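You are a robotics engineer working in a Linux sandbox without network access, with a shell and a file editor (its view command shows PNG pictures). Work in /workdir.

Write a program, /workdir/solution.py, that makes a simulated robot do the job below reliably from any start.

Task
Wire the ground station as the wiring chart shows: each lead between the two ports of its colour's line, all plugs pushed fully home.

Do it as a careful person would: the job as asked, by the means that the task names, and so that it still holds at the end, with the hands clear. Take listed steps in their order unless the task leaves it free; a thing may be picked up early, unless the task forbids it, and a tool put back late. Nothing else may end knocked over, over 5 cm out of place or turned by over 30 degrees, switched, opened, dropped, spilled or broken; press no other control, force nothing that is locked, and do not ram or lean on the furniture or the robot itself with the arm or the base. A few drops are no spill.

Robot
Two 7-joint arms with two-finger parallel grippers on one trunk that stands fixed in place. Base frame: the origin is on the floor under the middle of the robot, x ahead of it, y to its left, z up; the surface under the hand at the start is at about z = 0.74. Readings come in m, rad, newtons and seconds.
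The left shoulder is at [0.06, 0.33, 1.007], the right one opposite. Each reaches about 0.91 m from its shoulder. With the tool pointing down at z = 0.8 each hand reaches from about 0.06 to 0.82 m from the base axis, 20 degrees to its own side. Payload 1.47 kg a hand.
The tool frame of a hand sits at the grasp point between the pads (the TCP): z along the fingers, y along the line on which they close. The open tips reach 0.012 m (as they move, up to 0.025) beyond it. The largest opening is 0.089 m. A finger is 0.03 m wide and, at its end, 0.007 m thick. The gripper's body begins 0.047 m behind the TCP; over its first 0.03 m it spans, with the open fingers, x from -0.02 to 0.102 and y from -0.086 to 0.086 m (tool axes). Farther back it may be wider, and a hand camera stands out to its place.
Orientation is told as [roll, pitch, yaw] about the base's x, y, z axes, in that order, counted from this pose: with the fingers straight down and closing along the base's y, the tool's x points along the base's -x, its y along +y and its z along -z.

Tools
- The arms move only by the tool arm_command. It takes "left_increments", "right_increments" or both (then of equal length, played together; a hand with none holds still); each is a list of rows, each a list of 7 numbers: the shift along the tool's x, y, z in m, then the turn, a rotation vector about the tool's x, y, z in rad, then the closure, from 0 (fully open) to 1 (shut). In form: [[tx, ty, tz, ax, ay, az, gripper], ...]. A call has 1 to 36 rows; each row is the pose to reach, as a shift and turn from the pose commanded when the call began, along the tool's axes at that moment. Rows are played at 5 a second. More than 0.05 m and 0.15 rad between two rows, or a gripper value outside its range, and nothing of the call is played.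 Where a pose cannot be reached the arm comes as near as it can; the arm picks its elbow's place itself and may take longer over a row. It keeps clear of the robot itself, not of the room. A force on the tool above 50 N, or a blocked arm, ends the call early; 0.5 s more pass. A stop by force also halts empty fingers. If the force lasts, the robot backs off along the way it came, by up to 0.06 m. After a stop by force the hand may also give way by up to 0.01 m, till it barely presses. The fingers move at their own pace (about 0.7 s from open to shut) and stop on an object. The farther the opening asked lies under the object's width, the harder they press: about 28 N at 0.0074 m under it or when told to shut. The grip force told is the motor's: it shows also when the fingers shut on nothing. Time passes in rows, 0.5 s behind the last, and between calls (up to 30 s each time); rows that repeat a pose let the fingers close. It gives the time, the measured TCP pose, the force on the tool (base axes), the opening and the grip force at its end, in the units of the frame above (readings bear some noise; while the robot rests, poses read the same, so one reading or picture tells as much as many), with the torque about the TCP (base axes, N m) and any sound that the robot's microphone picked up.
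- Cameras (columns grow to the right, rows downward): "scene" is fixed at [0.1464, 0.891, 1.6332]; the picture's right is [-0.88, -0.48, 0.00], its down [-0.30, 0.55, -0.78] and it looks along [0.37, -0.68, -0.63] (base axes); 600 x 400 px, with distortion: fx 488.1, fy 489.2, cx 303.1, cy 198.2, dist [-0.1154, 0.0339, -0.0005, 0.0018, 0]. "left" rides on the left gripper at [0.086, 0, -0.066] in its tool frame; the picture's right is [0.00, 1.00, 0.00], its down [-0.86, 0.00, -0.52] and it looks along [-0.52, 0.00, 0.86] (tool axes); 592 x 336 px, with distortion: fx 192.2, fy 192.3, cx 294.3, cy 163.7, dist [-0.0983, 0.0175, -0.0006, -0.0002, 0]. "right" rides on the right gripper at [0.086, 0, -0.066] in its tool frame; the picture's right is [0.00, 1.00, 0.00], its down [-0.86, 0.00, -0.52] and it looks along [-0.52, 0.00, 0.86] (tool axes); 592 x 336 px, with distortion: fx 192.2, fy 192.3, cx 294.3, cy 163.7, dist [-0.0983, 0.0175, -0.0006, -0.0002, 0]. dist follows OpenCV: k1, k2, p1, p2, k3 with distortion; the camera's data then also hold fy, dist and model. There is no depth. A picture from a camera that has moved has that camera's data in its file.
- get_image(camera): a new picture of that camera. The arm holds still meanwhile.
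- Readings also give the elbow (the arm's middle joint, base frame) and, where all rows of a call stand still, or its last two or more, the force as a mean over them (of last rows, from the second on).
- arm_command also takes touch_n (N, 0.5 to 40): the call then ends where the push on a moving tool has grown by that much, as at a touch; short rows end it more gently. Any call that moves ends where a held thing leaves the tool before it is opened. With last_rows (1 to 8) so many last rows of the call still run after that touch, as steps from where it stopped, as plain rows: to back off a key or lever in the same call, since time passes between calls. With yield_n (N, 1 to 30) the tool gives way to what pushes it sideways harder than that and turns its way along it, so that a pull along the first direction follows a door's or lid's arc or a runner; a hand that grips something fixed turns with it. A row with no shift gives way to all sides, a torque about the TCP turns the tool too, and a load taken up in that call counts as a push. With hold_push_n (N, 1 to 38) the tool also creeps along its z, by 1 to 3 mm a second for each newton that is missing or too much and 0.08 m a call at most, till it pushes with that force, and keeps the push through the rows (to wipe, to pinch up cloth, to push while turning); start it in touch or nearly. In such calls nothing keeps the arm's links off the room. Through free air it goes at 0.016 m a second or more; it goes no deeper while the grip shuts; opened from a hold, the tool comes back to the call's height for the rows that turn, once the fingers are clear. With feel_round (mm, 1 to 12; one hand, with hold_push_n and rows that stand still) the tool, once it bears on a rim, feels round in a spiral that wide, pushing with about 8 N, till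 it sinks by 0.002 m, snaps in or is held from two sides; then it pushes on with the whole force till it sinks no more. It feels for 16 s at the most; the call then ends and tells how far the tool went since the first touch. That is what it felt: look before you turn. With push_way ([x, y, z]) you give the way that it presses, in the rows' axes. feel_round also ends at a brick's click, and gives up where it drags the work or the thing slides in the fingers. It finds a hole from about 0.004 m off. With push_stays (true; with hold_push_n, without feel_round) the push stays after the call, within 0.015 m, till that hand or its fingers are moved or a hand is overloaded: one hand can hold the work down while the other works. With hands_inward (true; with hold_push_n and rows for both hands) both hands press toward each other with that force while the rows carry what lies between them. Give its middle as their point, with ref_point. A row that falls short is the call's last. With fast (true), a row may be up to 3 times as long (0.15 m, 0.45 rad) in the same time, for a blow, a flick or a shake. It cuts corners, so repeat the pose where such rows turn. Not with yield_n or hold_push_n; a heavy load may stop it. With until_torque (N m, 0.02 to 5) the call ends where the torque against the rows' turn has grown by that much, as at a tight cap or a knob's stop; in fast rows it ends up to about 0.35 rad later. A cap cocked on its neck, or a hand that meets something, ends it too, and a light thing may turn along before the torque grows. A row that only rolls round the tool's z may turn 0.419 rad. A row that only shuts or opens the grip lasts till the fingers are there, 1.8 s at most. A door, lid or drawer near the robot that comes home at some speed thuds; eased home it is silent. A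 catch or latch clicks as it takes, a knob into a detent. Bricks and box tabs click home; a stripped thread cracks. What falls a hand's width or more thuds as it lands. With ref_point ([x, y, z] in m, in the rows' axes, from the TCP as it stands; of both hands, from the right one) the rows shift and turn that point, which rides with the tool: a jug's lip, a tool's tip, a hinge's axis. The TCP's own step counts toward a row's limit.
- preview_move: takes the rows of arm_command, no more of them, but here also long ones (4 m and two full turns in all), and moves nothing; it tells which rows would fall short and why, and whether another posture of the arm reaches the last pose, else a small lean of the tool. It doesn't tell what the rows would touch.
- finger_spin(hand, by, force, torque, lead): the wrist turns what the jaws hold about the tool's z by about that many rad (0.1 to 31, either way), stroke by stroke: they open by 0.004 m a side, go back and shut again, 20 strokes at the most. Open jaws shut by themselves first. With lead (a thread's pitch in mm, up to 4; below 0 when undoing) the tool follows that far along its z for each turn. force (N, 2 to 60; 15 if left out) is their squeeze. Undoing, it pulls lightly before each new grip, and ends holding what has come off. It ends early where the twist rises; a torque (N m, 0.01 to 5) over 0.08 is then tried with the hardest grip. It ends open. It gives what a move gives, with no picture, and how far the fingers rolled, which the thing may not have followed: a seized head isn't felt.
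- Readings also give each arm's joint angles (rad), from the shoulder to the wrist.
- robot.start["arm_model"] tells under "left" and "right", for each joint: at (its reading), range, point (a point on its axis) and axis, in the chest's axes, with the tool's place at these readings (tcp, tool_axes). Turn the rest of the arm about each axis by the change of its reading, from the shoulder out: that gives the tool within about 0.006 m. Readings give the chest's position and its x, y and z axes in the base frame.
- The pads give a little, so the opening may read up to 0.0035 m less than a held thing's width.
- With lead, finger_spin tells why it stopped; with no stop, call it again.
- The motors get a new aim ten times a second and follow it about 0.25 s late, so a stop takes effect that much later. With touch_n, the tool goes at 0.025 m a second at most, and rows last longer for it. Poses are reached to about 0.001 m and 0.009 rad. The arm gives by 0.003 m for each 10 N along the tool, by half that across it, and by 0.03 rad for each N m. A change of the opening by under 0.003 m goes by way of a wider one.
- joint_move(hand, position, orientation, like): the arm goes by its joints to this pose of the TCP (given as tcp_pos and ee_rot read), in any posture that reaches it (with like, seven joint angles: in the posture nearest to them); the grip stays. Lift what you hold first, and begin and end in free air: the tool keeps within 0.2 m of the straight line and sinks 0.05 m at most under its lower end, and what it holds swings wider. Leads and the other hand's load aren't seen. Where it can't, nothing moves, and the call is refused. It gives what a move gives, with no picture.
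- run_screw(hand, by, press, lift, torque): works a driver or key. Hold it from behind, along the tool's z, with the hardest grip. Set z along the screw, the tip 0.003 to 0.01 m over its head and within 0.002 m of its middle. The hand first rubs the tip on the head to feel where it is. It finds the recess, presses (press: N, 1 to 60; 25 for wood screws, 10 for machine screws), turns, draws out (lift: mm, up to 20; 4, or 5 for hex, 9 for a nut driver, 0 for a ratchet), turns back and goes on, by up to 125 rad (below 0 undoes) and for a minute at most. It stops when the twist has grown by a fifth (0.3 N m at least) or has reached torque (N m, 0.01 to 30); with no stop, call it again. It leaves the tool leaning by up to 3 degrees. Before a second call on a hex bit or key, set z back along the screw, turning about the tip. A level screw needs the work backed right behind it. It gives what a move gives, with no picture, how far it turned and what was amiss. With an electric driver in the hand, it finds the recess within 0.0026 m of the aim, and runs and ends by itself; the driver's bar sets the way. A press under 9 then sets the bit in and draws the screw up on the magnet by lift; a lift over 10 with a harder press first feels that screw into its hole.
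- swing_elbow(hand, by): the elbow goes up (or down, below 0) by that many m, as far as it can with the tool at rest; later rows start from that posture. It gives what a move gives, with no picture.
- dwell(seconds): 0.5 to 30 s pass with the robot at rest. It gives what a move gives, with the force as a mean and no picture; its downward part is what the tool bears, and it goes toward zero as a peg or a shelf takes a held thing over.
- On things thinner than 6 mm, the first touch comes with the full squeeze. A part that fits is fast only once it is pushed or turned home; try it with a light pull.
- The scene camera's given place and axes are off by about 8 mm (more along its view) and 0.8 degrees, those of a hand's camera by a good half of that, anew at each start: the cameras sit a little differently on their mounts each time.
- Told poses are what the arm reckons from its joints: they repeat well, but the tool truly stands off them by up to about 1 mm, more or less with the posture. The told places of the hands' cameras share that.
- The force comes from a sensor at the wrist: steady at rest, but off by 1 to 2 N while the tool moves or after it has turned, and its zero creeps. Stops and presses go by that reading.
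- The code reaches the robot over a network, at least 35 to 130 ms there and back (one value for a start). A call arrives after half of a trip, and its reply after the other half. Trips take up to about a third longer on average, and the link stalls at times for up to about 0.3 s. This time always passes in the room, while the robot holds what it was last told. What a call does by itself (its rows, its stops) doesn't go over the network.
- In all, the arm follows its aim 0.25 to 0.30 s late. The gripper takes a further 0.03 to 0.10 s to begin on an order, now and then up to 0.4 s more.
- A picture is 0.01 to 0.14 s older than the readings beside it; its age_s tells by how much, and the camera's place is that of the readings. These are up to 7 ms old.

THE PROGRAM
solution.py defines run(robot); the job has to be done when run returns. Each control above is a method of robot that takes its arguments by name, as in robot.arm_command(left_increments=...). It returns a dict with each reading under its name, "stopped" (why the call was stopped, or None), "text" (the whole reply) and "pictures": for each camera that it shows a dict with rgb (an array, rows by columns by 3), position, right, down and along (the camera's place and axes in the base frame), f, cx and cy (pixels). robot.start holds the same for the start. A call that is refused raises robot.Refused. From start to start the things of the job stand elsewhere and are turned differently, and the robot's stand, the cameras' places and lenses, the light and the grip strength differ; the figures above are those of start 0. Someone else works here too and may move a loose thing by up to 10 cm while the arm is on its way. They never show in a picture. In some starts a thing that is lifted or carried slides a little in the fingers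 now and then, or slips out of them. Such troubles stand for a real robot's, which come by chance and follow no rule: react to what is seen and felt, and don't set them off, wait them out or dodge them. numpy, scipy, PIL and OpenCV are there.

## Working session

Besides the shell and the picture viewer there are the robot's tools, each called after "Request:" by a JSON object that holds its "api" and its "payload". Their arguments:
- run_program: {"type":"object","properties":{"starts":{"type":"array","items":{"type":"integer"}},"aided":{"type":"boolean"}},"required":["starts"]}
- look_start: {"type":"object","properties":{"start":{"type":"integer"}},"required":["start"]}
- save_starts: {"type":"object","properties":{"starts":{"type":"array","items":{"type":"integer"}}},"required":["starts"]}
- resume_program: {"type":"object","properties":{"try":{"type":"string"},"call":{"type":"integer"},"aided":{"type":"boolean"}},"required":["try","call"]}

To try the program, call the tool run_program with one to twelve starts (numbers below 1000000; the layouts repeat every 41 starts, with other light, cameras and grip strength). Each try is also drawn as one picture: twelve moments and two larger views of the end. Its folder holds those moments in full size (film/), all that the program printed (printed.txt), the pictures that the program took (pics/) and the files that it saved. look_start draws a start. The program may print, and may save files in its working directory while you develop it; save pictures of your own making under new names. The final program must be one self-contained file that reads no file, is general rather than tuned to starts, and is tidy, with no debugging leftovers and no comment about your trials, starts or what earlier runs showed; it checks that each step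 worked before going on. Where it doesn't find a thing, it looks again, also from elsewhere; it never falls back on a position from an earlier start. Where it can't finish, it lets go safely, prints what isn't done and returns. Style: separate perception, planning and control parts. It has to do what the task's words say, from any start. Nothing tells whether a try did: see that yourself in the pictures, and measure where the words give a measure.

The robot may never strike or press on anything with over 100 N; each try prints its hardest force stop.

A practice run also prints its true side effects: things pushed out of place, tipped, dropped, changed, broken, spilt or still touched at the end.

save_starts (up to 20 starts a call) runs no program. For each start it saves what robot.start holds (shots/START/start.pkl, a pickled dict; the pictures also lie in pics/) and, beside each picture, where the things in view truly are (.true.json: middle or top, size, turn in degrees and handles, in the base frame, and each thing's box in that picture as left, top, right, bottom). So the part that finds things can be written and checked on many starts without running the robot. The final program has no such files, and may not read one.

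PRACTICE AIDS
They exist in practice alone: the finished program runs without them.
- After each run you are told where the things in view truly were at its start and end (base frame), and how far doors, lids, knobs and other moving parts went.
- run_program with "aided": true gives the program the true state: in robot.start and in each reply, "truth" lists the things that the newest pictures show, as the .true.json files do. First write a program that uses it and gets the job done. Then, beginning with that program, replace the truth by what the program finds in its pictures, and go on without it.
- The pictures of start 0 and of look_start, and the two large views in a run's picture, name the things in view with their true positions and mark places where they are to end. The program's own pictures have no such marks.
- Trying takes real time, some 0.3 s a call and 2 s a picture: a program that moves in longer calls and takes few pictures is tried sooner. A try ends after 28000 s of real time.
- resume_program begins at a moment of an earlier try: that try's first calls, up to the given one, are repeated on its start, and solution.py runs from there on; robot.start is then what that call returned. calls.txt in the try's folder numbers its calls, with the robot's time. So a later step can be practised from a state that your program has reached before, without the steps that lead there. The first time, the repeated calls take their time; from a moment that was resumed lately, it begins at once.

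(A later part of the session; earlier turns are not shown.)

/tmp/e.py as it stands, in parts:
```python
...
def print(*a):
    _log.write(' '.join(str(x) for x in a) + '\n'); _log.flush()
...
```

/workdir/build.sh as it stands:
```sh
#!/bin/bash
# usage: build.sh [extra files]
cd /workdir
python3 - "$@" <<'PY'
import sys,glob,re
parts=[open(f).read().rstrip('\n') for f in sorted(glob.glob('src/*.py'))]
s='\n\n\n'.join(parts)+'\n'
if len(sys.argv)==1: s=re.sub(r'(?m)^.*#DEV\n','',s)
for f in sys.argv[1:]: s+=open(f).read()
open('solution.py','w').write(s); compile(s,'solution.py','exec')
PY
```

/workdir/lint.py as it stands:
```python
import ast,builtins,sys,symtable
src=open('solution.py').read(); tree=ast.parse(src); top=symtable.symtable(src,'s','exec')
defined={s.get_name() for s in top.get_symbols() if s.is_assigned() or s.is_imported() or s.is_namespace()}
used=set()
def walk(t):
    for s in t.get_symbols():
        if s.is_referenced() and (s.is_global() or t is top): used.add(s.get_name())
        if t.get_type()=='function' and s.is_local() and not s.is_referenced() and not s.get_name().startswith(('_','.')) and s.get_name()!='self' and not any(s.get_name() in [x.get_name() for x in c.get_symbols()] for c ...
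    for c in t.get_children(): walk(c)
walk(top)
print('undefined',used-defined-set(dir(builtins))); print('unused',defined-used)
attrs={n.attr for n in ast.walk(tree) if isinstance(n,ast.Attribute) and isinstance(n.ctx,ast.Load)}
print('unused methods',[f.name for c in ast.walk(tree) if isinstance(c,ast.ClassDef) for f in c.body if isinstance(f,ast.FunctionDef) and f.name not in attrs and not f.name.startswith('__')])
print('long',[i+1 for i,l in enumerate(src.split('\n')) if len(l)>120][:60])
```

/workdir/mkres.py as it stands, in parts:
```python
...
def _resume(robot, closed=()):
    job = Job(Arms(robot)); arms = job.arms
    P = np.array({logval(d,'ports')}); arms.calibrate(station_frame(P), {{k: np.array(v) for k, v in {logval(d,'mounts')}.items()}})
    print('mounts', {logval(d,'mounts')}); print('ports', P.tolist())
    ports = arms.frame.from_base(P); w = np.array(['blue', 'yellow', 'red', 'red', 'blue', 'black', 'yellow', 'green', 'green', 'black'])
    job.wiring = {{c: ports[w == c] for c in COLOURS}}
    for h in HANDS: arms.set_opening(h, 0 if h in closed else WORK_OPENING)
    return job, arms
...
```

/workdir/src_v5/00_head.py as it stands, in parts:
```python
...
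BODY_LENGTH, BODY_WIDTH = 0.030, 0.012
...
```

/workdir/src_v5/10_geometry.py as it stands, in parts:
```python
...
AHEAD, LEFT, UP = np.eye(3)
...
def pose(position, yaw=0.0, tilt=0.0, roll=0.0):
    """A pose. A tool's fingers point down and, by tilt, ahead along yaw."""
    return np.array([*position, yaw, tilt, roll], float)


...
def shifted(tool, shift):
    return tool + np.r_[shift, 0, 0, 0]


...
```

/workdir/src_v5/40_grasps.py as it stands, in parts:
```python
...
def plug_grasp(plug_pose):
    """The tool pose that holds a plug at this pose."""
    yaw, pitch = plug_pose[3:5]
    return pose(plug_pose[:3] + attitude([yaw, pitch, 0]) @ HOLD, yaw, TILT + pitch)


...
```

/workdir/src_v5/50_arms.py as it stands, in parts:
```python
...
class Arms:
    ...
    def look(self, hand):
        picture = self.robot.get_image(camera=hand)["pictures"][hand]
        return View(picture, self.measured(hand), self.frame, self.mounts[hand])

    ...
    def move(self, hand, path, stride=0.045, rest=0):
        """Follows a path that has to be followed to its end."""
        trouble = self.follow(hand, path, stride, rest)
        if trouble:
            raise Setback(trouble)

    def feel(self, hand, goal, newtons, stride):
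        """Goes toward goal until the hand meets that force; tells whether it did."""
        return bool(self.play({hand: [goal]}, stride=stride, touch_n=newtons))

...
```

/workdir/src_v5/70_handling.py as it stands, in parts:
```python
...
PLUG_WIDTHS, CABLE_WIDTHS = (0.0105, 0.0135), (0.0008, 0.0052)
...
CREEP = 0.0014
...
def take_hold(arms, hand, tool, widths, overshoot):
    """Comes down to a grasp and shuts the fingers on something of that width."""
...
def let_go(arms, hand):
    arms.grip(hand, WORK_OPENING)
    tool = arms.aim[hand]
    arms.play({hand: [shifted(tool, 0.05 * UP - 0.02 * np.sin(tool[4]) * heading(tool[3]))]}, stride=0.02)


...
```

```bash
cd /workdir && grep -vE "image|^mounts|^ports" runs/025*/log.txt | cut -c1-330
```

```text
T before [([0.47, 0.161, 0.758], None, None, None, [[0.469, 0.24, 0.753], [0.462, 0.088, 0.761], [0.547, 0.042, 0.775], [0.546, 0.28, 0.771]]), ([0.574, 0.28, 0.773], -90.0, 94, [0.766, 0.78], None), ([0.575, 0.042, 0.774], -90.0, 89, [0.768, 0.781], None)]
  #2 arm t=1328.7 real=2 l [0.5533,0.2797,0.812] [0.0,-0.421,-0.002] F[-0.1,0.0,-0.3] w0.0227 e1.28    
  #3 arm t=1331.9 real=5 l [0.5533,0.2791,0.7952] [-0.002,-0.419,-0.003] F[-0.1,0.0,-0.4] w0.0227 e1.28 {'touch_n': 3}   
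  #4 arm t=1333.1 real=7 l [0.5533,0.2793,0.7952] [-0.002,-0.419,-0.002] F[-0.5,0.2,0.2] w0.0119 e1.28    
T gripped [([0.47, 0.161, 0.758], None, None, None, [[0.466, 0.237, 0.752], [0.427, 0.123, 0.753], [0.547, 0.042, 0.775], [0.546, 0.28, 0.771]]), ([0.574, 0.28, 0.773], -89.0, 93, [0.766, 0.78], None), ([0.575, 0.042, 0.774], -90.0, 89, [0.768, 0.781], None)]
  #6 arm t=1335.3 real=11 l [0.5538,0.2798,0.7956] [0.0,-0.408,-0.004] F[-0.6,0.8,0.6] w0.0119 e1.28 {'touch_n': 17}  stopped in row 7 (left hand): the force on the tool changed by as much as was asked; the commanded pose now li 
T pushed [([0.47, 0.161, 0.758], None, None, None, [[0.47, 0.24, 0.753], [0.462, 0.088, 0.761], [0.547, 0.042, 0.775], [0.547, 0.28, 0.772]]), ([0.574, 0.28, 0.773], -90.0, 93, [0.766, 0.78], None), ([0.575, 0.042, 0.774], -90.0, 89, [0.768, 0.781], None)]
  #8 arm t=1336.6 real=14 l [0.5541,0.2796,0.7948] [0.005,-0.415,-0.005] F[0.3,0.2,0.1] w0.0227 e1.28    
T opened [([0.47, 0.161, 0.759], None, None, None, [[0.47, 0.24, 0.753], [0.462, 0.088, 0.761], [0.547, 0.042, 0.775], [0.547, 0.28, 0.772]]), ([0.574, 0.28, 0.773], -90.0, 93, [0.766, 0.78], None), ([0.575, 0.042, 0.774], -90.0, 89, [0.768, 0.781], None)]
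  #10 arm t=1338.1 real=16 l [0.5457,0.279,0.845] [0.005,-0.415,-0.004] F[0.1,-0.2,-0.1] w0.0227 e1.29    
T left [([0.47, 0.161, 0.759], None, None, None, [[0.47, 0.24, 0.753], [0.462, 0.088, 0.761], [0.547, 0.042, 0.775], [0.547, 0.28, 0.772]]), ([0.574, 0.28, 0.773], -90.0, 93, [0.766, 0.78], None), ([0.575, 0.042, 0.774], -90.0, 89, [0.768, 0.781], None)]
  #12 dwe t=1358.7 real=30 {'seconds': 20}   
T dwell [([0.47, 0.161, 0.759], None, None, None, [[0.47, 0.24, 0.753], [0.462, 0.088, 0.761], [0.547, 0.042, 0.775], [0.547, 0.28, 0.772]]), ([0.574, 0.28, 0.773], -90.0, 93, [0.766, 0.78], None), ([0.575, 0.042, 0.774], -90.0, 89, [0.768, 0.781], None)]
  #14 dwe t=1379.4 real=47 {'seconds': 20}   
T dwell [([0.47, 0.161, 0.759], None, None, None, [[0.47, 0.24, 0.753], [0.462, 0.088, 0.761], [0.547, 0.042, 0.775], [0.547, 0.28, 0.772]]), ([0.574, 0.28, 0.773], -90.0, 93, [0.766, 0.78], None), ([0.575, 0.042, 0.774], -90.0, 89, [0.768, 0.781], None)]
  #16 dwe t=1400.1 real=63 {'seconds': 20}   
T dwell [([0.47, 0.161, 0.759], None, None, None, [[0.47, 0.24, 0.753], [0.462, 0.088, 0.761], [0.547, 0.042, 0.775], [0.547, 0.28, 0.772]]), ([0.574, 0.28, 0.773], -90.0, 93, [0.766, 0.78], None), ([0.575, 0.042, 0.774], -90.0, 89, [0.768, 0.781], None)]
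  #18 arm t=1401.4 real=66 l [0.5533,0.2798,0.8124] [0.005,-0.415,-0.005] F[0.1,-0.2,-0.3] w0.0227 e1.28    
  #19 arm t=1404.7 real=69 l [0.5528,0.2797,0.7945] [0.005,-0.415,-0.005] F[-0.4,-0.2,-0.1] w0.0227 e1.28 {'touch_n': 3}   
  #20 arm t=1405.9 real=71 l [0.5528,0.2797,0.7945] [0.005,-0.415,-0.005] F[0.2,-0.1,0.3] w0.0119 e1.28    
T gripped [([0.47, 0.161, 0.759], None, None, None, [[0.47, 0.24, 0.753], [0.462, 0.088, 0.761], [0.547, 0.042, 0.775], [0.547, 0.28, 0.772]]), ([0.574, 0.28, 0.773], -90.0, 93, [0.766, 0.78], None), ([0.575, 0.042, 0.774], -90.0, 89, [0.768, 0.781], None)]
  #22 arm t=1408.0 real=75 l [0.5529,0.2797,0.7946] [0.005,-0.415,-0.005] F[-0.4,0.7,0.0] w0.0119 e1.28 {'touch_n': 17}  stopped in row 7 (left hand): the force on the tool changed by as much as was asked; the commanded pose now li 
T pushed [([0.47, 0.161, 0.759], None, None, None, [[0.47, 0.24, 0.753], [0.462, 0.088, 0.761], [0.547, 0.042, 0.775], [0.547, 0.28, 0.772]]), ([0.574, 0.28, 0.773], -90.0, 93, [0.766, 0.78], None), ([0.575, 0.042, 0.774], -90.0, 89, [0.768, 0.781], None)]
  #24 arm t=1409.3 real=78 l [0.5534,0.2789,0.7947] [0.002,-0.417,-0.005] F[0.1,-0.1,0.2] w0.0227 e1.28    
T opened [([0.47, 0.161, 0.759], None, None, None, [[0.47, 0.24, 0.754], [0.462, 0.088, 0.761], [0.547, 0.042, 0.775], [0.547, 0.28, 0.772]]), ([0.574, 0.28, 0.773], -90.0, 93, [0.766, 0.78], None), ([0.575, 0.042, 0.774], -90.0, 89, [0.768, 0.781], None)]
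  #26 arm t=1410.6 real=80 l [0.5453,0.2795,0.8443] [0.0,-0.419,-0.003] F[0.2,-0.1,0.1] w0.0227 e1.29    
T left [([0.47, 0.161, 0.759], None, None, None, [[0.47, 0.24, 0.754], [0.462, 0.088, 0.761], [0.547, 0.042, 0.775], [0.547, 0.28, 0.772]]), ([0.574, 0.28, 0.773], -90.0, 93, [0.766, 0.78], None), ([0.575, 0.042, 0.774], -90.0, 89, [0.768, 0.781], None)]
  #28 dwe t=1431.3 real=98 {'seconds': 20}   
T dwell [([0.47, 0.161, 0.759], None, None, None, [[0.47, 0.24, 0.754], [0.462, 0.088, 0.761], [0.547, 0.042, 0.775], [0.547, 0.28, 0.772]]), ([0.574, 0.28, 0.773], -90.0, 93, [0.766, 0.78], None), ([0.575, 0.042, 0.774], -90.0, 89, [0.768, 0.781], None)]
  #30 dwe t=1452.0 real=116 {'seconds': 20}   
T dwell [([0.47, 0.161, 0.759], None, None, None, [[0.47, 0.24, 0.754], [0.462, 0.088, 0.761], [0.547, 0.042, 0.775], [0.547, 0.28, 0.772]]), ([0.574, 0.28, 0.773], -90.0, 93, [0.766, 0.78], None), ([0.575, 0.042, 0.774], -90.0, 89, [0.768, 0.781], None)]
  #32 dwe t=1472.7 real=134 {'seconds': 20}   
T dwell [([0.47, 0.161, 0.759], None, None, None, [[0.47, 0.24, 0.754], [0.462, 0.088, 0.761], [0.547, 0.042, 0.775], [0.547, 0.28, 0.772]]), ([0.574, 0.28, 0.773], -90.0, 93, [0.766, 0.78], None), ([0.575, 0.042, 0.774], -90.0, 89, [0.768, 0.781], None)]
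```

```bash
cd /workdir && cat > exp9.py <<'E'
def T(arms, tag):
    arms.look('left')
    L = [x for x in SPY.truth if x['name'].startswith('blue')]
    print('T', tag, L[0]['corners'][-1], L[1]['centre'], L[1]['yaw'], L[1]['tilt'], [(x['name'], x['centre']) for x in SPY.truth if 'plug' not in x['name'] and 'lead' not in x['name']], arms.heard)
def _run(robot):
    job, arms = _resume(robot)
    hand = 'left'; port = job.wiring['blue'][0]
    T(arms, 'before')
    for force in (17, 22, 27):
        tool = plug_grasp(pose(port - (BODY_LENGTH / 2 + 0.004) * AHEAD - 0.003 * UP))
        take_hold(arms, hand, tool, PLUG_WIDTHS, 0)
        arms.feel(hand, shifted(arms.aim[hand], 0.02 * AHEAD), force, CREEP); T(arms, f'pushed {force}')
        let_go(arms, hand); T(arms, 'left')
    take_hold(arms, hand, tool, PLUG_WIDTHS, 0)
    arms.move(hand, [arms.aim[hand] + [0.001, 0, 0.001, 0, -0.05, 0]], rest=2); T(arms, 'levelled')
    arms.feel(hand, shifted(arms.aim[hand], 0.02 * AHEAD), 17, CREEP); T(arms, f'pushed')
    let_go(arms, hand); T(arms, 'left')
E
python3 mkres.py 024_start1239 exp9.py
```

```text
(no output)
```

Request:
{"api": "resume_program", "payload": {"try": "024_start1239", "call": 945, "aided": true}}

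```text
start 1239: the program ran to its end; ended at 1372 s after 35 calls; force stops 0; side effects: none; picture: runs/026_start1239/film.png
truly, at the start (base frame, m): red lead middle [0.393, 0.025, 0.744]; red plug middle [0.517, 0.012, 0.746], turned -109.0 degrees; red plug middle [0.5, -0.037, 0.746], turned -108.0 degrees; blue lead middle [0.337, -0.165, 0.745]; blue plug middle [0.47, -0.189, 0.746], turned -105.0 degrees; blue plug middle [0.427, -0.232, 0.746], turned -106.0 degrees; black lead middle [0.351, 0.076, 0.743]; black plug middle [0.448, 0.153, 0.746], turned -62.0 degrees; black plug middle [0.47, 0.11, 0.746], turned -71.0 degrees; yellow lead middle [0.341, -0.142, 0.743]; yellow plug middle [0.458, -0.098, 0.746], turned -81.0 degrees; yellow plug middle [0.468, -0.15, 0.746], turned -86.0 degrees; green lead middle [0.405, 0.196, 0.743]; green plug middle [0.498, 0.282, 0.746], turned -59.0 degrees; green plug middle [0.524, 0.237, 0.746], turned -59.0 degrees; signal booster middle [0.38, 0.454, 0.769], turned -90.0 degrees
truly, at the end (base frame, m): red lead middle [0.456, 0.126, 0.754]; red plug middle [0.575, 0.16, 0.774], turned -90.0 degrees; red plug middle [0.575, 0.086, 0.774], turned -90.0 degrees; blue lead middle [0.47, 0.161, 0.759]; blue plug middle [0.574, 0.28, 0.774], turned -90.0 degrees; blue plug middle [0.575, 0.042, 0.774], turned -90.0 degrees; black lead middle [0.493, -0.128, 0.764]; black plug middle [0.575, -0.002, 0.774], turned -97.0 degrees; black plug middle [0.575, -0.258, 0.774], turned 90.0 degrees; yellow lead middle [0.489, 0.083, 0.763]; yellow plug middle [0.577, 0.236, 0.774], turned -90.0 degrees; yellow plug middle [0.577, -0.07, 0.774], turned -91.0 degrees; green lead middle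 [0.456, -0.159, 0.759]; green plug middle [0.577, -0.114, 0.774], turned -90.0 degrees; green plug middle [0.577, -0.21, 0.774], turned -90.0 degrees; wiring chart middle [0.835, 0.048, 0.903], turned -90.0 degrees
```

```bash
cd /workdir && grep -E "^T|touch_n': (17|2)|Trace|Error" runs/026*/log.txt | cut -c1-200
```

```text
T before [0.546, 0.28, 0.771] [0.574, 0.28, 0.773] -90.0 94 [('wiring chart', [0.835, 0.048, 0.903])] 
  #5 arm t=1335.1 real=12 l [0.5537,0.2796,0.7951] [0.0,-0.417,-0.004] F[-0.1,0.4,0.0] w0.0119 e1.28 {'touch_n': 17}  stopped in row 7 (left hand): the force on the tool changed by as much as was aske
T pushed 17 [0.547, 0.28, 0.771] [0.574, 0.28, 0.773] -90.0 94 [('wiring chart', [0.835, 0.048, 0.903])] 
T left [0.547, 0.28, 0.771] [0.574, 0.28, 0.773] -90.0 93 [('wiring chart', [0.835, 0.048, 0.903])] 
  #13 arm t=1346.0 real=26 l [0.5532,0.2798,0.7945] [0.0,-0.41,-0.002] F[-0.3,0.5,0.1] w0.0119 e1.28 {'touch_n': 22}  stopped in row 9 (left hand): the force on the tool changed by as much as was aske
T pushed 22 [0.547, 0.28, 0.771] [0.574, 0.28, 0.773] -90.0 94 [('wiring chart', [0.835, 0.048, 0.903])] 
T left [0.547, 0.28, 0.772] [0.574, 0.28, 0.773] -90.0 93 [('wiring chart', [0.835, 0.048, 0.903])] 
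  #21 arm t=1357.3 real=40 l [0.5543,0.2796,0.7945] [0.005,-0.403,-0.003] F[-0.4,0.1,0.0] w0.0119 e1.28 {'touch_n': 27}  stopped in row 11 (left hand): the force on the tool changed by as much as was 
T pushed 27 [0.547, 0.28, 0.771] [0.574, 0.28, 0.773] -90.0 95 [('wiring chart', [0.835, 0.048, 0.903])] 
T left [0.547, 0.28, 0.771] [0.574, 0.28, 0.773] -90.0 94 [('wiring chart', [0.835, 0.048, 0.903])] 
T levelled [0.546, 0.28, 0.773] [0.574, 0.28, 0.774] -90.0 92 [('wiring chart', [0.835, 0.048, 0.903])] 
  #31 arm t=1369.0 real=54 l [0.5546,0.2797,0.7971] [0.002,-0.36,-0.002] F[-0.5,0.3,0.9] w0.0119 e1.28 {'touch_n': 17}  stopped in row 7 (left hand): the force on the tool changed by as much as was as
T pushed [0.547, 0.28, 0.773] [0.574, 0.28, 0.774] -90.0 92 [('wiring chart', [0.835, 0.048, 0.903])] 
T left [0.547, 0.28, 0.773] [0.574, 0.28, 0.774] -90.0 92 [('wiring chart', [0.835, 0.048, 0.903])] 
```

```bash
cd /workdir && ./build.sh && python3 lint.py | tail -4; a=$(grep -n "perception" solution.py | head -1 | cut -d: -f1); b=$(grep -n "planning: grasps" solution.py | cut -d: -f1); sed -n "${a},${b}p" solution.py | head -c 29500
```

```text
undefined set()
unused {'run'}
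unused methods []
long []
# ============================================================================ perception: ports


def ring_template(step):
    ticks = np.arange(-round(0.011 / step), round(0.011 / step) + 1) * step
    radius = np.hypot(*np.meshgrid(ticks, ticks))
    ring = ((radius > HOLE_RADIUS) & (radius < RING_RADIUS)).astype(np.float32)
    return cv2.GaussianBlur(ring, (0, 0), 0.0009 / step)


def ring_near(view, point):
    """The pixel of the ring's middle near point, seen on an upright plane; None if there is no ring."""
    step, slack = 0.00025, 16
    template = ring_template(step)
    ticks = np.arange(-(len(template) // 2) - slack, len(template) // 2 + slack + 1) * step
    across, up = np.meshgrid(ticks, ticks)
    pixels = view.project(point + across[..., None] * LEFT + up[..., None] * UP)
    if not view.inside(pixels).all():
        return None
    score = cv2.matchTemplate(sample(view.rgb.min(2), pixels), template, cv2.TM_CCOEFF_NORMED)
    row, column = np.unravel_index(score.argmax(), score.shape)
    if score[row, column] < 0.85 or min(row, column) == 0 or max(row, column) == 2 * slack:
        return None

    def summit(before, at, after):
        return 0.5 * (before - after) / min(before - 2 * at + after, -1e-9)

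    return view.project(point + (column - slack + summit(*score[row, column - 1:column + 2])) * step * LEFT
                        + (row - slack + summit(*score[row - 1:row + 2, column])) * step * UP)


def find_rings(view):
    """Rough places, in the base frame, of the white port rings that face the view."""
    step, level = 0.001, TOLD_TABLE + PORT_HEIGHT
    template = ring_template(step)
    half = len(template) // 2
    whiteness = view.rgb.min(2)
    found = []
    for distance in np.arange(0.1, 0.55, 0.012):
        y, z = np.meshgrid(np.arange(-0.85 * distance, 0.85 * distance, step), level + np.arange(-18, 19) * step)
        pixels = view.project(view.position * [1, 1, 0] + np.stack([np.full_like(y, distance), y, z], -1))
        score = cv2.matchTemplate(sample(whiteness, pixels), template, cv2.TM_CCOEFF_NORMED)
        whole = cv2.erode(view.inside(pixels).astype(np.uint8), np.ones(template.shape, np.uint8))
        peaks = (score > 0.85) & (score == cv2.dilate(score, np.ones((9, 9), np.uint8)))
        for row, column in np.argwhere(peaks & (whole[half:-half, half:-half] > 0)):
            found.append((score[row, column], pixels[row + half, column + half]))
    kept = []
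    for _, pixel in sorted(found, key=lambda item: -item[0]):
        if all(length(pixel - other) > 5 for other in kept):
            kept.append(pixel)
    return [view.on_level(pixel, level) for pixel in kept]


def ring_row(places, least):
    """The rings that were sighted at least so often, as a row from left to right."""
    if not places:
        return np.empty((0, 3))
    places = np.array(sorted(places, key=lambda place: -place[1]))
    places = places[np.abs(places[:, 0] - np.sort(places[:, 0])[len(places) // 2]) < 0.04]
    groups = np.split(places, np.nonzero(-np.diff(places[:, 1]) > 0.016)[0] + 1)
    return np.array([np.median(group, 0) for group in groups if len(group) >= least]).reshape(-1, 3)


def adjust_bundle(sightings, ports):
    """Fits both cameras' mounts and the ports to sightings: (hand, view, {port number: rough place})."""

    def unpacked(values):
        return dict(zip(HANDS, values[:12].reshape(2, 6))), values[12:].reshape(-1, 3)

    def misfit(values):
        mounts, row = unpacked(values)
        line = np.polyval(np.polyfit(row[:, 1], row[:, 0], 1), row[:, 1])
        errors = [values[:12] * 25, (row[:, 0] - line) * 1000, (row[:, 2] - row[:, 2].mean()) * 1000]
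        for hand, view, pixels in measured:
            view.remount(mounts[hand])
            errors.append((view.project(row[list(pixels)]) - np.reshape(list(pixels.values()), (-1, 2))).ravel())
        return np.concatenate(errors)

    measured = []
    for hand, view, places in sightings:
        pixels = {number: ring_near(view, place) for number, place in places.items()}
        measured.append((hand, view, {number: pixel for number, pixel in pixels.items() if pixel is not None}))
    values = least_squares(misfit, np.r_[np.zeros(12), ports.ravel()], x_scale=0.001, loss="soft_l1",
                           f_scale=0.4, max_nfev=40).x
    return *unpacked(values), np.median(np.abs(misfit(values)))


def measure_ports(rings):
    """The cameras' mounts and the ports, from (hand, view, rough ring places) of many views; or None."""
    ports = ring_row([place for _, _, places in rings for place in places], 2)
    if len(ports) != PORT_COUNT:
        return None
    sightings = [(hand, view, {number: place for place in places for number, port in enumerate(ports)
                               if length((place - port) * [0.4, 1, 1]) < 0.016}) for hand, view, places in rings]
    _, ports, _ = adjust_bundle(sightings, ports)
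    mounts, ports, error = adjust_bundle([(hand, view, dict(enumerate(ports))) for hand, view, _ in rings], ports)
    return (mounts, ports) if error < 0.3 else None


def station_frame(ports):
    middle = (ports[0] + ports[-1]) / 2
    return Frame([*middle[:2], np.median(ports[:, 2]) - PORT_HEIGHT], bearing(ports[0] - ports[-1]) - np.pi / 2)


# ============================================================================ perception: chart


def hue_and_saturation(rgb):
    red, green, blue = np.moveaxis(rgb, -1, 0)
    a, b = red - (green + blue) / 2, 0.866 * (green - blue)
    return np.arctan2(b, a), np.hypot(a, b) / np.maximum(rgb.max(-1), 1e-3)


def ink_colour(shade):
    """The colour of a line, from its shade relative to the paper."""
    hue, saturation = hue_and_saturation(shade)
    if saturation * shade.max() < 0.2 * (1 - shade.min()):
        return "black"
    return min(HUES, key=lambda colour: abs(wrapped(hue - HUES[colour])))


def chart_readings(view, ports):
    """The ports' colours, once for each level cut through the chart that crosses all ten lines."""
    step = 0.001
    y, z = np.meshgrid(np.arange(0.4, -0.4, -step), np.arange(0.08, 0.30, step))
    pixels = view.project(np.stack([np.full_like(y, CHART_DISTANCE), y, z], -1))
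    sheet = cv2.GaussianBlur(sample(view.rgb, pixels), (0, 0), sigmaX=0.8, sigmaY=2.0)
    shade = sheet / np.maximum(cv2.morphologyEx(sheet, cv2.MORPH_CLOSE, np.ones((1, 19), np.uint8)), 1)
    readings = []
    for row in shade:
        lines, _ = find_peaks(1 - row.min(1), height=0.11, prominence=0.09, distance=9)
        colours = [ink_colour(row[line]) for line in lines]
        for first in range(len(lines) - PORT_COUNT + 1):
            span = slice(first, first + PORT_COUNT)
            misfit = np.polyval(np.polyfit(lines[span], ports[:, 1], 2), lines[span]) - ports[:, 1]
            if np.abs(misfit).max() < 0.005 and all(colours[span].count(colour) == 2 for colour in COLOURS):
                readings.append(tuple(colours[span]))
    return readings


def agreed_wiring(readings):
    """The reading that nearly all cuts agree on, or None."""
    for wiring, count in Counter(readings).most_common(1):
        if count >= max(10, 0.8 * len(readings)):
            return wiring
    return None


# ============================================================================ perception: leads

GRIPPER_OUTLINE = np.array([(x, side * y, z) for side in (1, -1) for x, y, z in (
    (0.017, 0.024, 0.028), (0.017, 0.043, -0.014), (0.022, 0.066, -0.045), (0.022, 0.06, -0.075))])


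def on_mat(points, margin=0.0):
    return (points[..., 0] > -MAT_DEPTH - margin) & (np.abs(points[..., 1]) < MAT_HALF_WIDTH + margin)


@dataclass
class Plug:
    """The pose of a plug body's middle, heading toward the pin; seat is 0 or 1 in the left or right port."""
    pose: np.ndarray
    likeness: float = 0.0
    seat: int = None

    @property
    def tail(self):
        return self.along(-0.02)

    def along(self, distance):
        return self.pose[:3] + np.multiply.outer(distance, attitude(self.pose[3:])[:, 0])


class Sight:
    """What one view shows of the leads. Its maps hold NaN where it cannot tell."""

    def __init__(self, view):
        self.view = view
        rows, columns = view.rgb.shape[:2]
        coarse = np.stack(np.meshgrid(np.arange(1.5, columns, 4), np.arange(1.5, rows, 4)), -1)
        table = cv2.resize(view.on_level(coarse, 0.0), (columns, rows))
        gripper = view.project(view.tool[:3] + GRIPPER_OUTLINE @ tool_axes(view.tool).T)
        usable = ((table[..., 0] < -0.002) & (length(table - view.position) < 0.42)).astype(np.uint8)
        usable = cv2.fillConvexPoly(usable, cv2.convexHull(gripper.astype(np.int32)), 0) > 0
        mat = usable & on_mat(table)
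        strengths = self._strengths(np.median(view.rgb[mat], 0) if mat.any() else view.rgb.mean((0, 1)))
        self.strength, self.inwardness = {}, {}
        for colour, strength in strengths.items():
            covered = np.any([strengths[other] > 0.5 for other in HUES if other != colour], 0) & (strength < 0.5)
            self.strength[colour] = np.where(usable, strength, np.nan)
            self.inwardness[colour] = np.where(usable & ~covered, self._inwardness(strength), np.nan)

    def _strengths(self, white):
        """For each colour, how clearly each pixel shows something narrow of that colour."""
        view = self.view
        span = int(view.focal[0] * 0.03 / view.position[2]) | 1
        kernel = np.ones((span, span), np.uint8)
        shade = cv2.GaussianBlur(view.rgb, (0, 0), 0.6) / white
        hue, saturation = hue_and_saturation(shade + 0.05)
        strengths = {}
        for colour, middle in HUES.items():
            strength = saturation / SATURATIONS[colour] * np.clip((0.62 - np.abs(wrapped(hue - middle))) / 0.3, 0, 1)
            strengths[colour] = strength - cv2.morphologyEx(strength, cv2.MORPH_OPEN, kernel, iterations=2)
        value = shade.mean(2)
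        fingers = [[(FINGER_HALF_WIDTH, side * (WORK_OPENING / 2 + 0.006), z) for side in (1, -1)]
                   for z in np.linspace(-0.015, 0.005, 9)]
        black = np.median(sample(value, view.project(view.tool[:3] + fingers @ tool_axes(view.tool).T)))
        ground = cv2.morphologyEx(cv2.GaussianBlur(value, (0, 0), 1.5), cv2.MORPH_CLOSE, kernel)
        darkness = (ground - value).clip(0) / np.maximum(ground - black, 0.15)
        darkness *= np.sqrt(np.clip((0.25 - saturation) / 0.1, 0, 1))
        around = np.ones((11, 11), np.uint8)
        faintest = 0.8 + 0.3 * cv2.dilate(np.max(list(strengths.values()), 0) * 2, around).clip(0, 1)
        darkest = cv2.dilate(cv2.GaussianBlur(darkness, (0, 0), 0.8), around)
        strengths["black"] = 1.1 * (darkness / np.maximum(darkest, faintest)) ** 2
        return strengths

    @staticmethod
    def _inwardness(strength):
        """How many pixels deep each pixel lies inside an outline; below zero outside."""
        inside = (cv2.resize(strength, None, fx=2, fy=2) > 0.5).astype(np.uint8)
        inward, outward = (cv2.distanceTransform(mask, cv2.DIST_L2, 5).clip(0.5, 60) for mask in (inside, 1 - inside))
        return cv2.resize(inward - outward, None, fx=0.5, fy=0.5, interpolation=cv2.INTER_AREA) / 2

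    def strength_at(self, colour, points):
        return sample(self.strength[colour], self.view.project(points), np.nan)

    def inwardness_at(self, colour, points):
        return sample(self.inwardness[colour], self.view.project(points), np.nan) * self.view.pixel_size(points)


def known_mean(values, axis=None):
    return np.nansum(values, axis) / np.maximum(np.isfinite(values).sum(axis), 1)


def pieces(beads):
    """For each bead, the number of the unbroken piece that it belongs to."""
    tree = cKDTree(beads[:, :2])
    return connected_components(tree.sparse_distance_matrix(tree, 0.014), directed=False)[1]


def find_beads(sights, colour):
    """Balls [x, y, z, radius] that fill what is seen of a colour; the other views give each its height."""
    heights = np.arange(-0.03, 0.09 if colour in HUES else 0.047, 0.002)
    lying = np.abs(heights - 0.004) < 0.003
    found = [np.empty((0, 5))]
    for sight in sights:
        inwardness = np.nan_to_num(sight.inwardness[colour])
        ridge = (inwardness > 0.1) & (inwardness > cv2.dilate(inwardness, np.ones((3, 3), np.uint8)) - 0.4)
        if not ridge.any():
            continue
        points = sight.view.on_level(np.argwhere(ridge)[:, None, ::-1], heights[:, None])
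        radii = inwardness[ridge][:, None] * sight.view.pixel_size(points)
        support = np.zeros_like(radii)
        for other in sights:
            if other is not sight:
                agreement = (other.inwardness_at(colour, points) + 0.0007) / (radii + 0.0007)
                nearness = np.minimum(sight.view.pixel_size(points) / other.view.pixel_size(points), 1) ** 2
                support += np.nan_to_num(np.clip(agreement, -1.2, 1.1)) * nearness
        allowed = support > np.where(lying, -0.1, 0.5)
        score = np.where(allowed, support - 15 * np.abs(heights - radii), -np.inf)
        best = np.dstack([points, radii, score])[np.arange(len(score)), score.argmax(1)]
        found.append(best[allowed.any(1)])
    beads = np.concatenate(found)
    beads = beads[on_mat(beads, 0.11) & (beads[:, 3] < 0.011)]
    beads = beads[np.argsort(-beads[:, 4])]
    beads = beads[np.unique(np.round(beads[:, :3] / [0.0015, 0.0015, 0.02]), axis=0, return_index=True)[1], :4]
    piece = pieces(beads)
    return beads[np.bincount(piece, on_mat(beads))[piece] >= 4]


def body_edges():
    """Points on the edges of a plug's body, each with its edge's direction and its two faces' normals."""
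    half = np.array([BODY_LENGTH, BODY_WIDTH, BODY_WIDTH]) / 2
    edges = []
    for axis, one, two in product(range(3), (1, -1), (1, -1)):
        direction, first, second = np.roll(np.eye(3), -axis, 0) * [[1], [one], [two]]
        for share in np.linspace(-0.8, 0.8, 6) if axis == 0 else (-0.65, 0, 0.65):
            edges.append([(first + second + share * direction) * half, direction, first, second])
    return np.transpose(edges, (1, 0, 2))


def outline_strengths(sight, colour, poses, reach):
    """The colour's strength so many pixels inside and outside the outlines of bodies at these poses."""
    points, directions, first, second = body_edges()[:, None] @ np.swapaxes(attitude(poses[:, 3:]), 1, 2)
    points = points + poses[:, None, :3]
    rays = points - sight.view.position
    on_outline = (first * rays).sum(-1) * (second * rays).sum(-1) < 0
    outward = unit(np.cross(directions, rays))
    outward *= (np.sign((outward * (first + second)).sum(-1)) * sight.view.pixel_size(points))[..., None]
    return [np.where(on_outline, sight.strength_at(colour, points + step * outward), np.nan)
            for step in (0.3 - reach, 0.3 + reach)]


def fit_body(sights, colour, guess):
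    """The pose of a plug's body whose outline has the most contrast in the views, by a narrowing search."""
    random = np.random.default_rng(0)
    middle, spread = guess, np.diag([0.003, 0.003, 0.002, 0.25, 0.08, 0.08]) ** 2
    for reach in np.linspace(2.4, 1.3, 12):
        poses = random.multivariate_normal(middle, spread, 160)
        sunk = BODY_WIDTH / 2 + np.abs(np.sin(poses[:, 4:])) @ [BODY_LENGTH / 2, BODY_WIDTH / 2] - poses[:, 2]
        score = -20 * np.maximum(sunk - 0.0005, 0) - 0.1 * np.abs(poses[:, 4:]).sum(1)
        for sight in sights:
            inside, outside = outline_strengths(sight, colour, poses, reach)
            score += np.nansum(inside - outside, 1) / (24 * len(sights))
        best = poses[np.argsort(-score)[:24]]
        middle, spread = best.mean(0), 0.25 * spread + 0.75 * (best - middle).T @ (best - middle) / len(best)
    return middle


def fit_plug(sights, colour, guess):
    """The plug near a guessed pose; its back is the end that the cable leaves."""
    sights = [sight for sight in sights if np.isfinite(sight.strength_at(colour, guess[None, None, :3]))]
    sights = sorted(sights, key=lambda sight: length(sight.view.position - guess[:3]))[:3]
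    if not sights:
        return Plug(guess)
    plug = Plug(fit_body(sights, colour, guess))
    ends = plug.along(np.outer([1, -1], np.linspace(0.021, 0.031, 6)))
    front, back = known_mean([sight.strength_at(colour, ends) for sight in sights], (0, 2))
    if front > back:
        plug.pose[3:] = wrapped(plug.pose[3:] * [1, -1, -1] + [np.pi, 0, 0])
    outlines = np.array([outline_strengths(sight, colour, plug.pose[None], 2.2) for sight in sights])
    plug.likeness = known_mean(np.minimum(outlines[:, 0], 1) - outlines[:, 1]) - 0.4 * max(0.4 - abs(front - back), 0)
    return plug


def find_plugs(sights, colour, beads):
    """The loose plugs among the thick beads, the most convincing first."""
    thick = beads[(beads[:, 3] > 0.0042) & (beads[:, 2] > -0.003), :3]
    plugs = []
    for _ in range(5):
        crowds = [thick[near] for near in cKDTree(thick).query_ball_point(thick, 0.014) if len(near) >= 4]
        if not crowds:
            break
        crowd = max(crowds, key=lambda crowd: len(crowd) * (1 if on_mat(crowd[0], 0.02) else 0.1))
        guess = pose(crowd.mean(0), bearing(main_direction(crowd[:, :2])))
        plug = fit_plug(sights, colour, guess)
        plug.likeness -= 0.15 * (not on_mat(plug.pose, 0.02))
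        plugs.append(plug)
        thick = thick[distances(thick, np.r_[crowd, plug.along(np.linspace(-0.025, 0.015, 9))]) > 0.005]
    kept = []
    for plug in sorted(plugs, key=lambda plug: -plug.likeness):
        if plug.likeness > 0.28 and all(length(plug.pose[:3] - other.pose[:3]) > 0.01 for other in kept):
            kept.append(plug)
    return kept


# ============================================================================ perception: whole leads

LINE_POINTS = 121


@dataclass
class Lead:
    """A lead as it lies. Its line starts at its first plug; beneath names the leads that lie on it."""
    colour: str
    ports: np.ndarray
    plugs: list
    line: np.ndarray
    beneath: set = field(default_factory=set)

    @property
    def seats(self):
        return [plug.seat for plug in self.plugs if plug.seat is not None]

    @property
    def loose(self):
        return [plug for plug in self.plugs if plug.seat is None]

    @property
    def seen_whole(self):
        return len(self.plugs) == 2 and (not self.loose or abs(run_along(self.line)[-1] - CABLE_LENGTH) < 0.045)

    def balls(self):
        """Balls [x, y, z, radius] that fill the lead."""
        bodies = [np.c_[plug.along(np.linspace(-0.012, 0.018, 7)), np.full(7, BODY_WIDTH / 2)] for plug in self.plugs]
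        return np.concatenate([np.c_[self.line, np.full(len(self.line), CABLE_RADIUS)], *bodies])


class CableMap:
    """The table from above, as cells that are cheap to pass where one lead's beads lie."""
    CELL, CORNER, SHAPE = 0.002, -0.45, (226, 451)

    def __init__(self, beads, other_beads):
        self.beads = beads[:, :3]
        hidden = self._distance(other_beads) < 0.005
        self.cost = np.minimum(1 + (self._distance(beads) / 0.0012) ** 2, np.where(hidden, 12, 40))
        self.cost[::self.SHAPE[1]] = 1e6

    def _cells(self, points):
        indices = np.round((np.asarray(points)[..., :2] - self.CORNER) / self.CELL).astype(int)
        return np.ravel_multi_index(indices.T, self.SHAPE, "clip")

    def _distance(self, points):
        empty = np.ones(self.SHAPE, np.uint8)
        empty.flat[self._cells(points)] = 0
        return cv2.distanceTransform(empty, cv2.DIST_L2, 5).ravel() * self.CELL

    def _spread(self, cost, sources):
        width = self.SHAPE[1]
        cells = np.arange(len(cost) - width - 1)
        neighbours = cells + np.array([[1], [width], [width - 1], [width + 1]])
        weights = (cost[cells] + cost[neighbours]) / 2 * np.sqrt([[1], [1], [2], [2]])
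        graph = coo_matrix((weights.ravel(), (np.tile(cells, 4), neighbours.ravel())), shape=(len(cost),) * 2)
        return dijkstra(graph, False, self._cells(sources), return_predecessors=True, min_only=True)[:2]

    def _farthest(self, sources):
        """The bead that lies farthest along the cable from all sources."""
        piece = pieces(self.beads)
        costs, before = self._spread(self.cost, sources or self.beads[piece == np.bincount(piece).argmax()][:1])
        cells = self._cells(self.beads)
        worth = -0.2 * costs[cells]
        while (cells >= 0).any():
            worth += cells >= 0
            cells = np.where(cells >= 0, before[cells], -1)
        return self.beads[worth.argmax()]

    def _route(self, cost, start, goal):
        before, cells = self._spread(cost, [goal])[1], [self._cells(start)]
        while before[cells[-1]] >= 0:
            cells.append(before[cells[-1]])
        return np.transpose(np.unravel_index(cells, self.SHAPE)) * self.CELL + self.CORNER

    def _raised(self, way):
        """The line along a way over the table, at the height of the beads."""
        way = resampled(way, LINE_POINTS)
        heights = np.median(self.beads[cKDTree(self.beads[:, :2]).query(way, 9)[1], 2], 1)
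        return resampled(np.c_[gaussian_filter1d(way, 1.2, axis=0, mode="nearest"),
                               gaussian_filter1d(median_filter(heights, 7), 2, mode="nearest")], LINE_POINTS)

    def trace(self, ends):
        """The cable's middle line, of which up to two ends are known."""
        while len(ends) < 2:
            ends = ends + [self._farthest(ends)]
        way = self._route(self.cost, *ends)
        if run_along(self._raised(way))[-1] < 0.8 * CABLE_LENGTH:
            loop = self._farthest(ends)
            way = self._route(self.cost, ends[0], loop)
            way = np.r_[way, self._route(np.maximum(self.cost, 8 * (self._distance(way) < 0.004)), loop, ends[1])]
        return self._raised(way)

    def doubt(self, line):
        """How far a line falls short of being a whole cable that was really seen."""
        unseen = np.mean(self.cost[self._cells(line)] > 20)
        return 3 * unseen + min(5 * max(abs(run_along(line)[-1] - CABLE_LENGTH) - 0.015, 0), 0.4)


def seated_pose(port):
    return pose(port - BODY_LENGTH / 2 * AHEAD)


def seated_plug(sights, colour, ports, seat):
    """A plug that was put in a port, the more convincing the more its tail shows."""
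    plug = Plug(seated_pose(ports[seat]), seat=seat)
    tail = plug.along(np.linspace(-0.027, -0.017, 4))[:, None] + np.outer([-0.002, 0, 0.002], LEFT)
    strengths = np.array([sight.strength_at(colour, tail) for sight in sights]).max(2).clip(0, 1)
    plug.likeness = 0.3 + (known_mean(strengths) if np.isfinite(strengths).any() else 0.5)
    return plug


def assemble_lead(colour, ports, candidates, cable):
    """The lead between the two candidate plugs that are the most convincing together with their cable."""
    best, best_score = None, -np.inf
    for plugs in (list(plugs) for count in (2, 1, 0) for plugs in combinations(candidates, count)):
        score = sum(plug.likeness for plug in plugs)
        if score > best_score:
            line = cable.trace([plug.tail for plug in plugs])
            score -= cable.doubt(line)
            if score > best_score:
                best, best_score = Lead(colour, ports, plugs, line), score
    return best


def unbrokenness(sight, lead, index):
    """How little the look of a cable changes at a point of its line; NaN where the view cannot tell."""
    stretch = lead.line[np.clip(index + np.arange(-8, 9), 0, LINE_POINTS - 1)]
    aside = np.cross(unit(stretch[10] - stretch[6]), UP)
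    points = resampled(stretch, 49)[:, None] + np.outer(np.linspace(-0.0025, 0.0025, 9), aside)
    strengths = sight.strength_at(lead.colour, points)
    if np.isnan(strengths).any():
        return np.nan
    shades = sample(sight.view.rgb, sight.view.project(points))
    usual = np.median(shades[np.arange(len(shades)), strengths.argmax(1)], 0)
    return -length(shades[17:32] - usual).min(1).max()


def mark_crossings(sights, leads):
    """Notes which lead lies on which: at a crossing the upper cable is higher and looks unbroken."""
    for one, other in combinations(leads, 2):
        gaps, nearest = cKDTree(other.line[:, :2]).query(one.line[:, :2])
        for index in find_peaks(-gaps, height=-0.003, distance=8)[0]:
            look = known_mean([unbrokenness(sight, one, index) - unbrokenness(sight, other, nearest[index])
                               for sight in sights])
            rise = one.line[index, 2] - other.line[nearest[index], 2]
            lower, upper = (other, one) if look / 30 + rise / 0.002 > 0 else (one, other)
            lower.beneath.add(upper.colour)
    for lower, upper in permutations(leads, 2):
        for plug in lower.loose:
            gaps = distances(upper.line[:, :2], plug.along(np.linspace(-0.015, 0.012, 10))[:, :2])
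            if gaps.min() < 0.003:
                over = upper.line[gaps.argmin(), 2] > plug.pose[2]
                (lower if over else upper).beneath.add((upper if over else lower).colour)


def find_leads(sights, wiring, seats):
    """The leads that can be seen; seats tells for each colour the ports that were plugged."""
    beads = {colour: find_beads(sights, colour) for colour in COLOURS}
    coloured = np.concatenate([beads[colour] for colour in HUES])
    beads["black"] = beads["black"][distances(beads["black"][:, :2], coloured[:, :2]) > 0.003]
    leads = []
    for colour, ports in wiring.items():
        if len(beads[colour]) >= 20:
            seated = [seated_plug(sights, colour, ports, seat) for seat in sorted(seats[colour])]
            loose = [plug for plug in find_plugs(sights, colour, beads[colour])
                     if all(length(plug.pose[:3] - other.tail) > 0.02 for other in seated)]
            cable = CableMap(beads[colour], np.concatenate([beads[other] for other in COLOURS if other != colour]))
            leads.append(assemble_lead(colour, ports, seated + loose, cable))
    mark_crossings(sights, leads)
    return leads


# ============================================================================ planning: grasps and paths
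```

```bash
cd /workdir && grep -nE "DEV|SPY|SNAP|INHAND|SEATED\(|open\(|pickle|truth" solution.py; grep -n "#" solution.py | grep -v "=====" ; wc -l solution.py; md5sum solution.py; cp solution.py final_v5.py
```

```text
21:# The equipment, in metres.
34:# The robot.
725:WRIST_LENGTH, ARM_REACH = 0.247, 0.7  # Short of full stretch, where the elbow could fold the wrong way.
1474:SPRING_ROOM = 0.02  # A bent cable that is let go this high cannot spring up past the pads.
1792 solution.py
3afa20c4b127fe97f5c596c7b823dd33  solution.py
```

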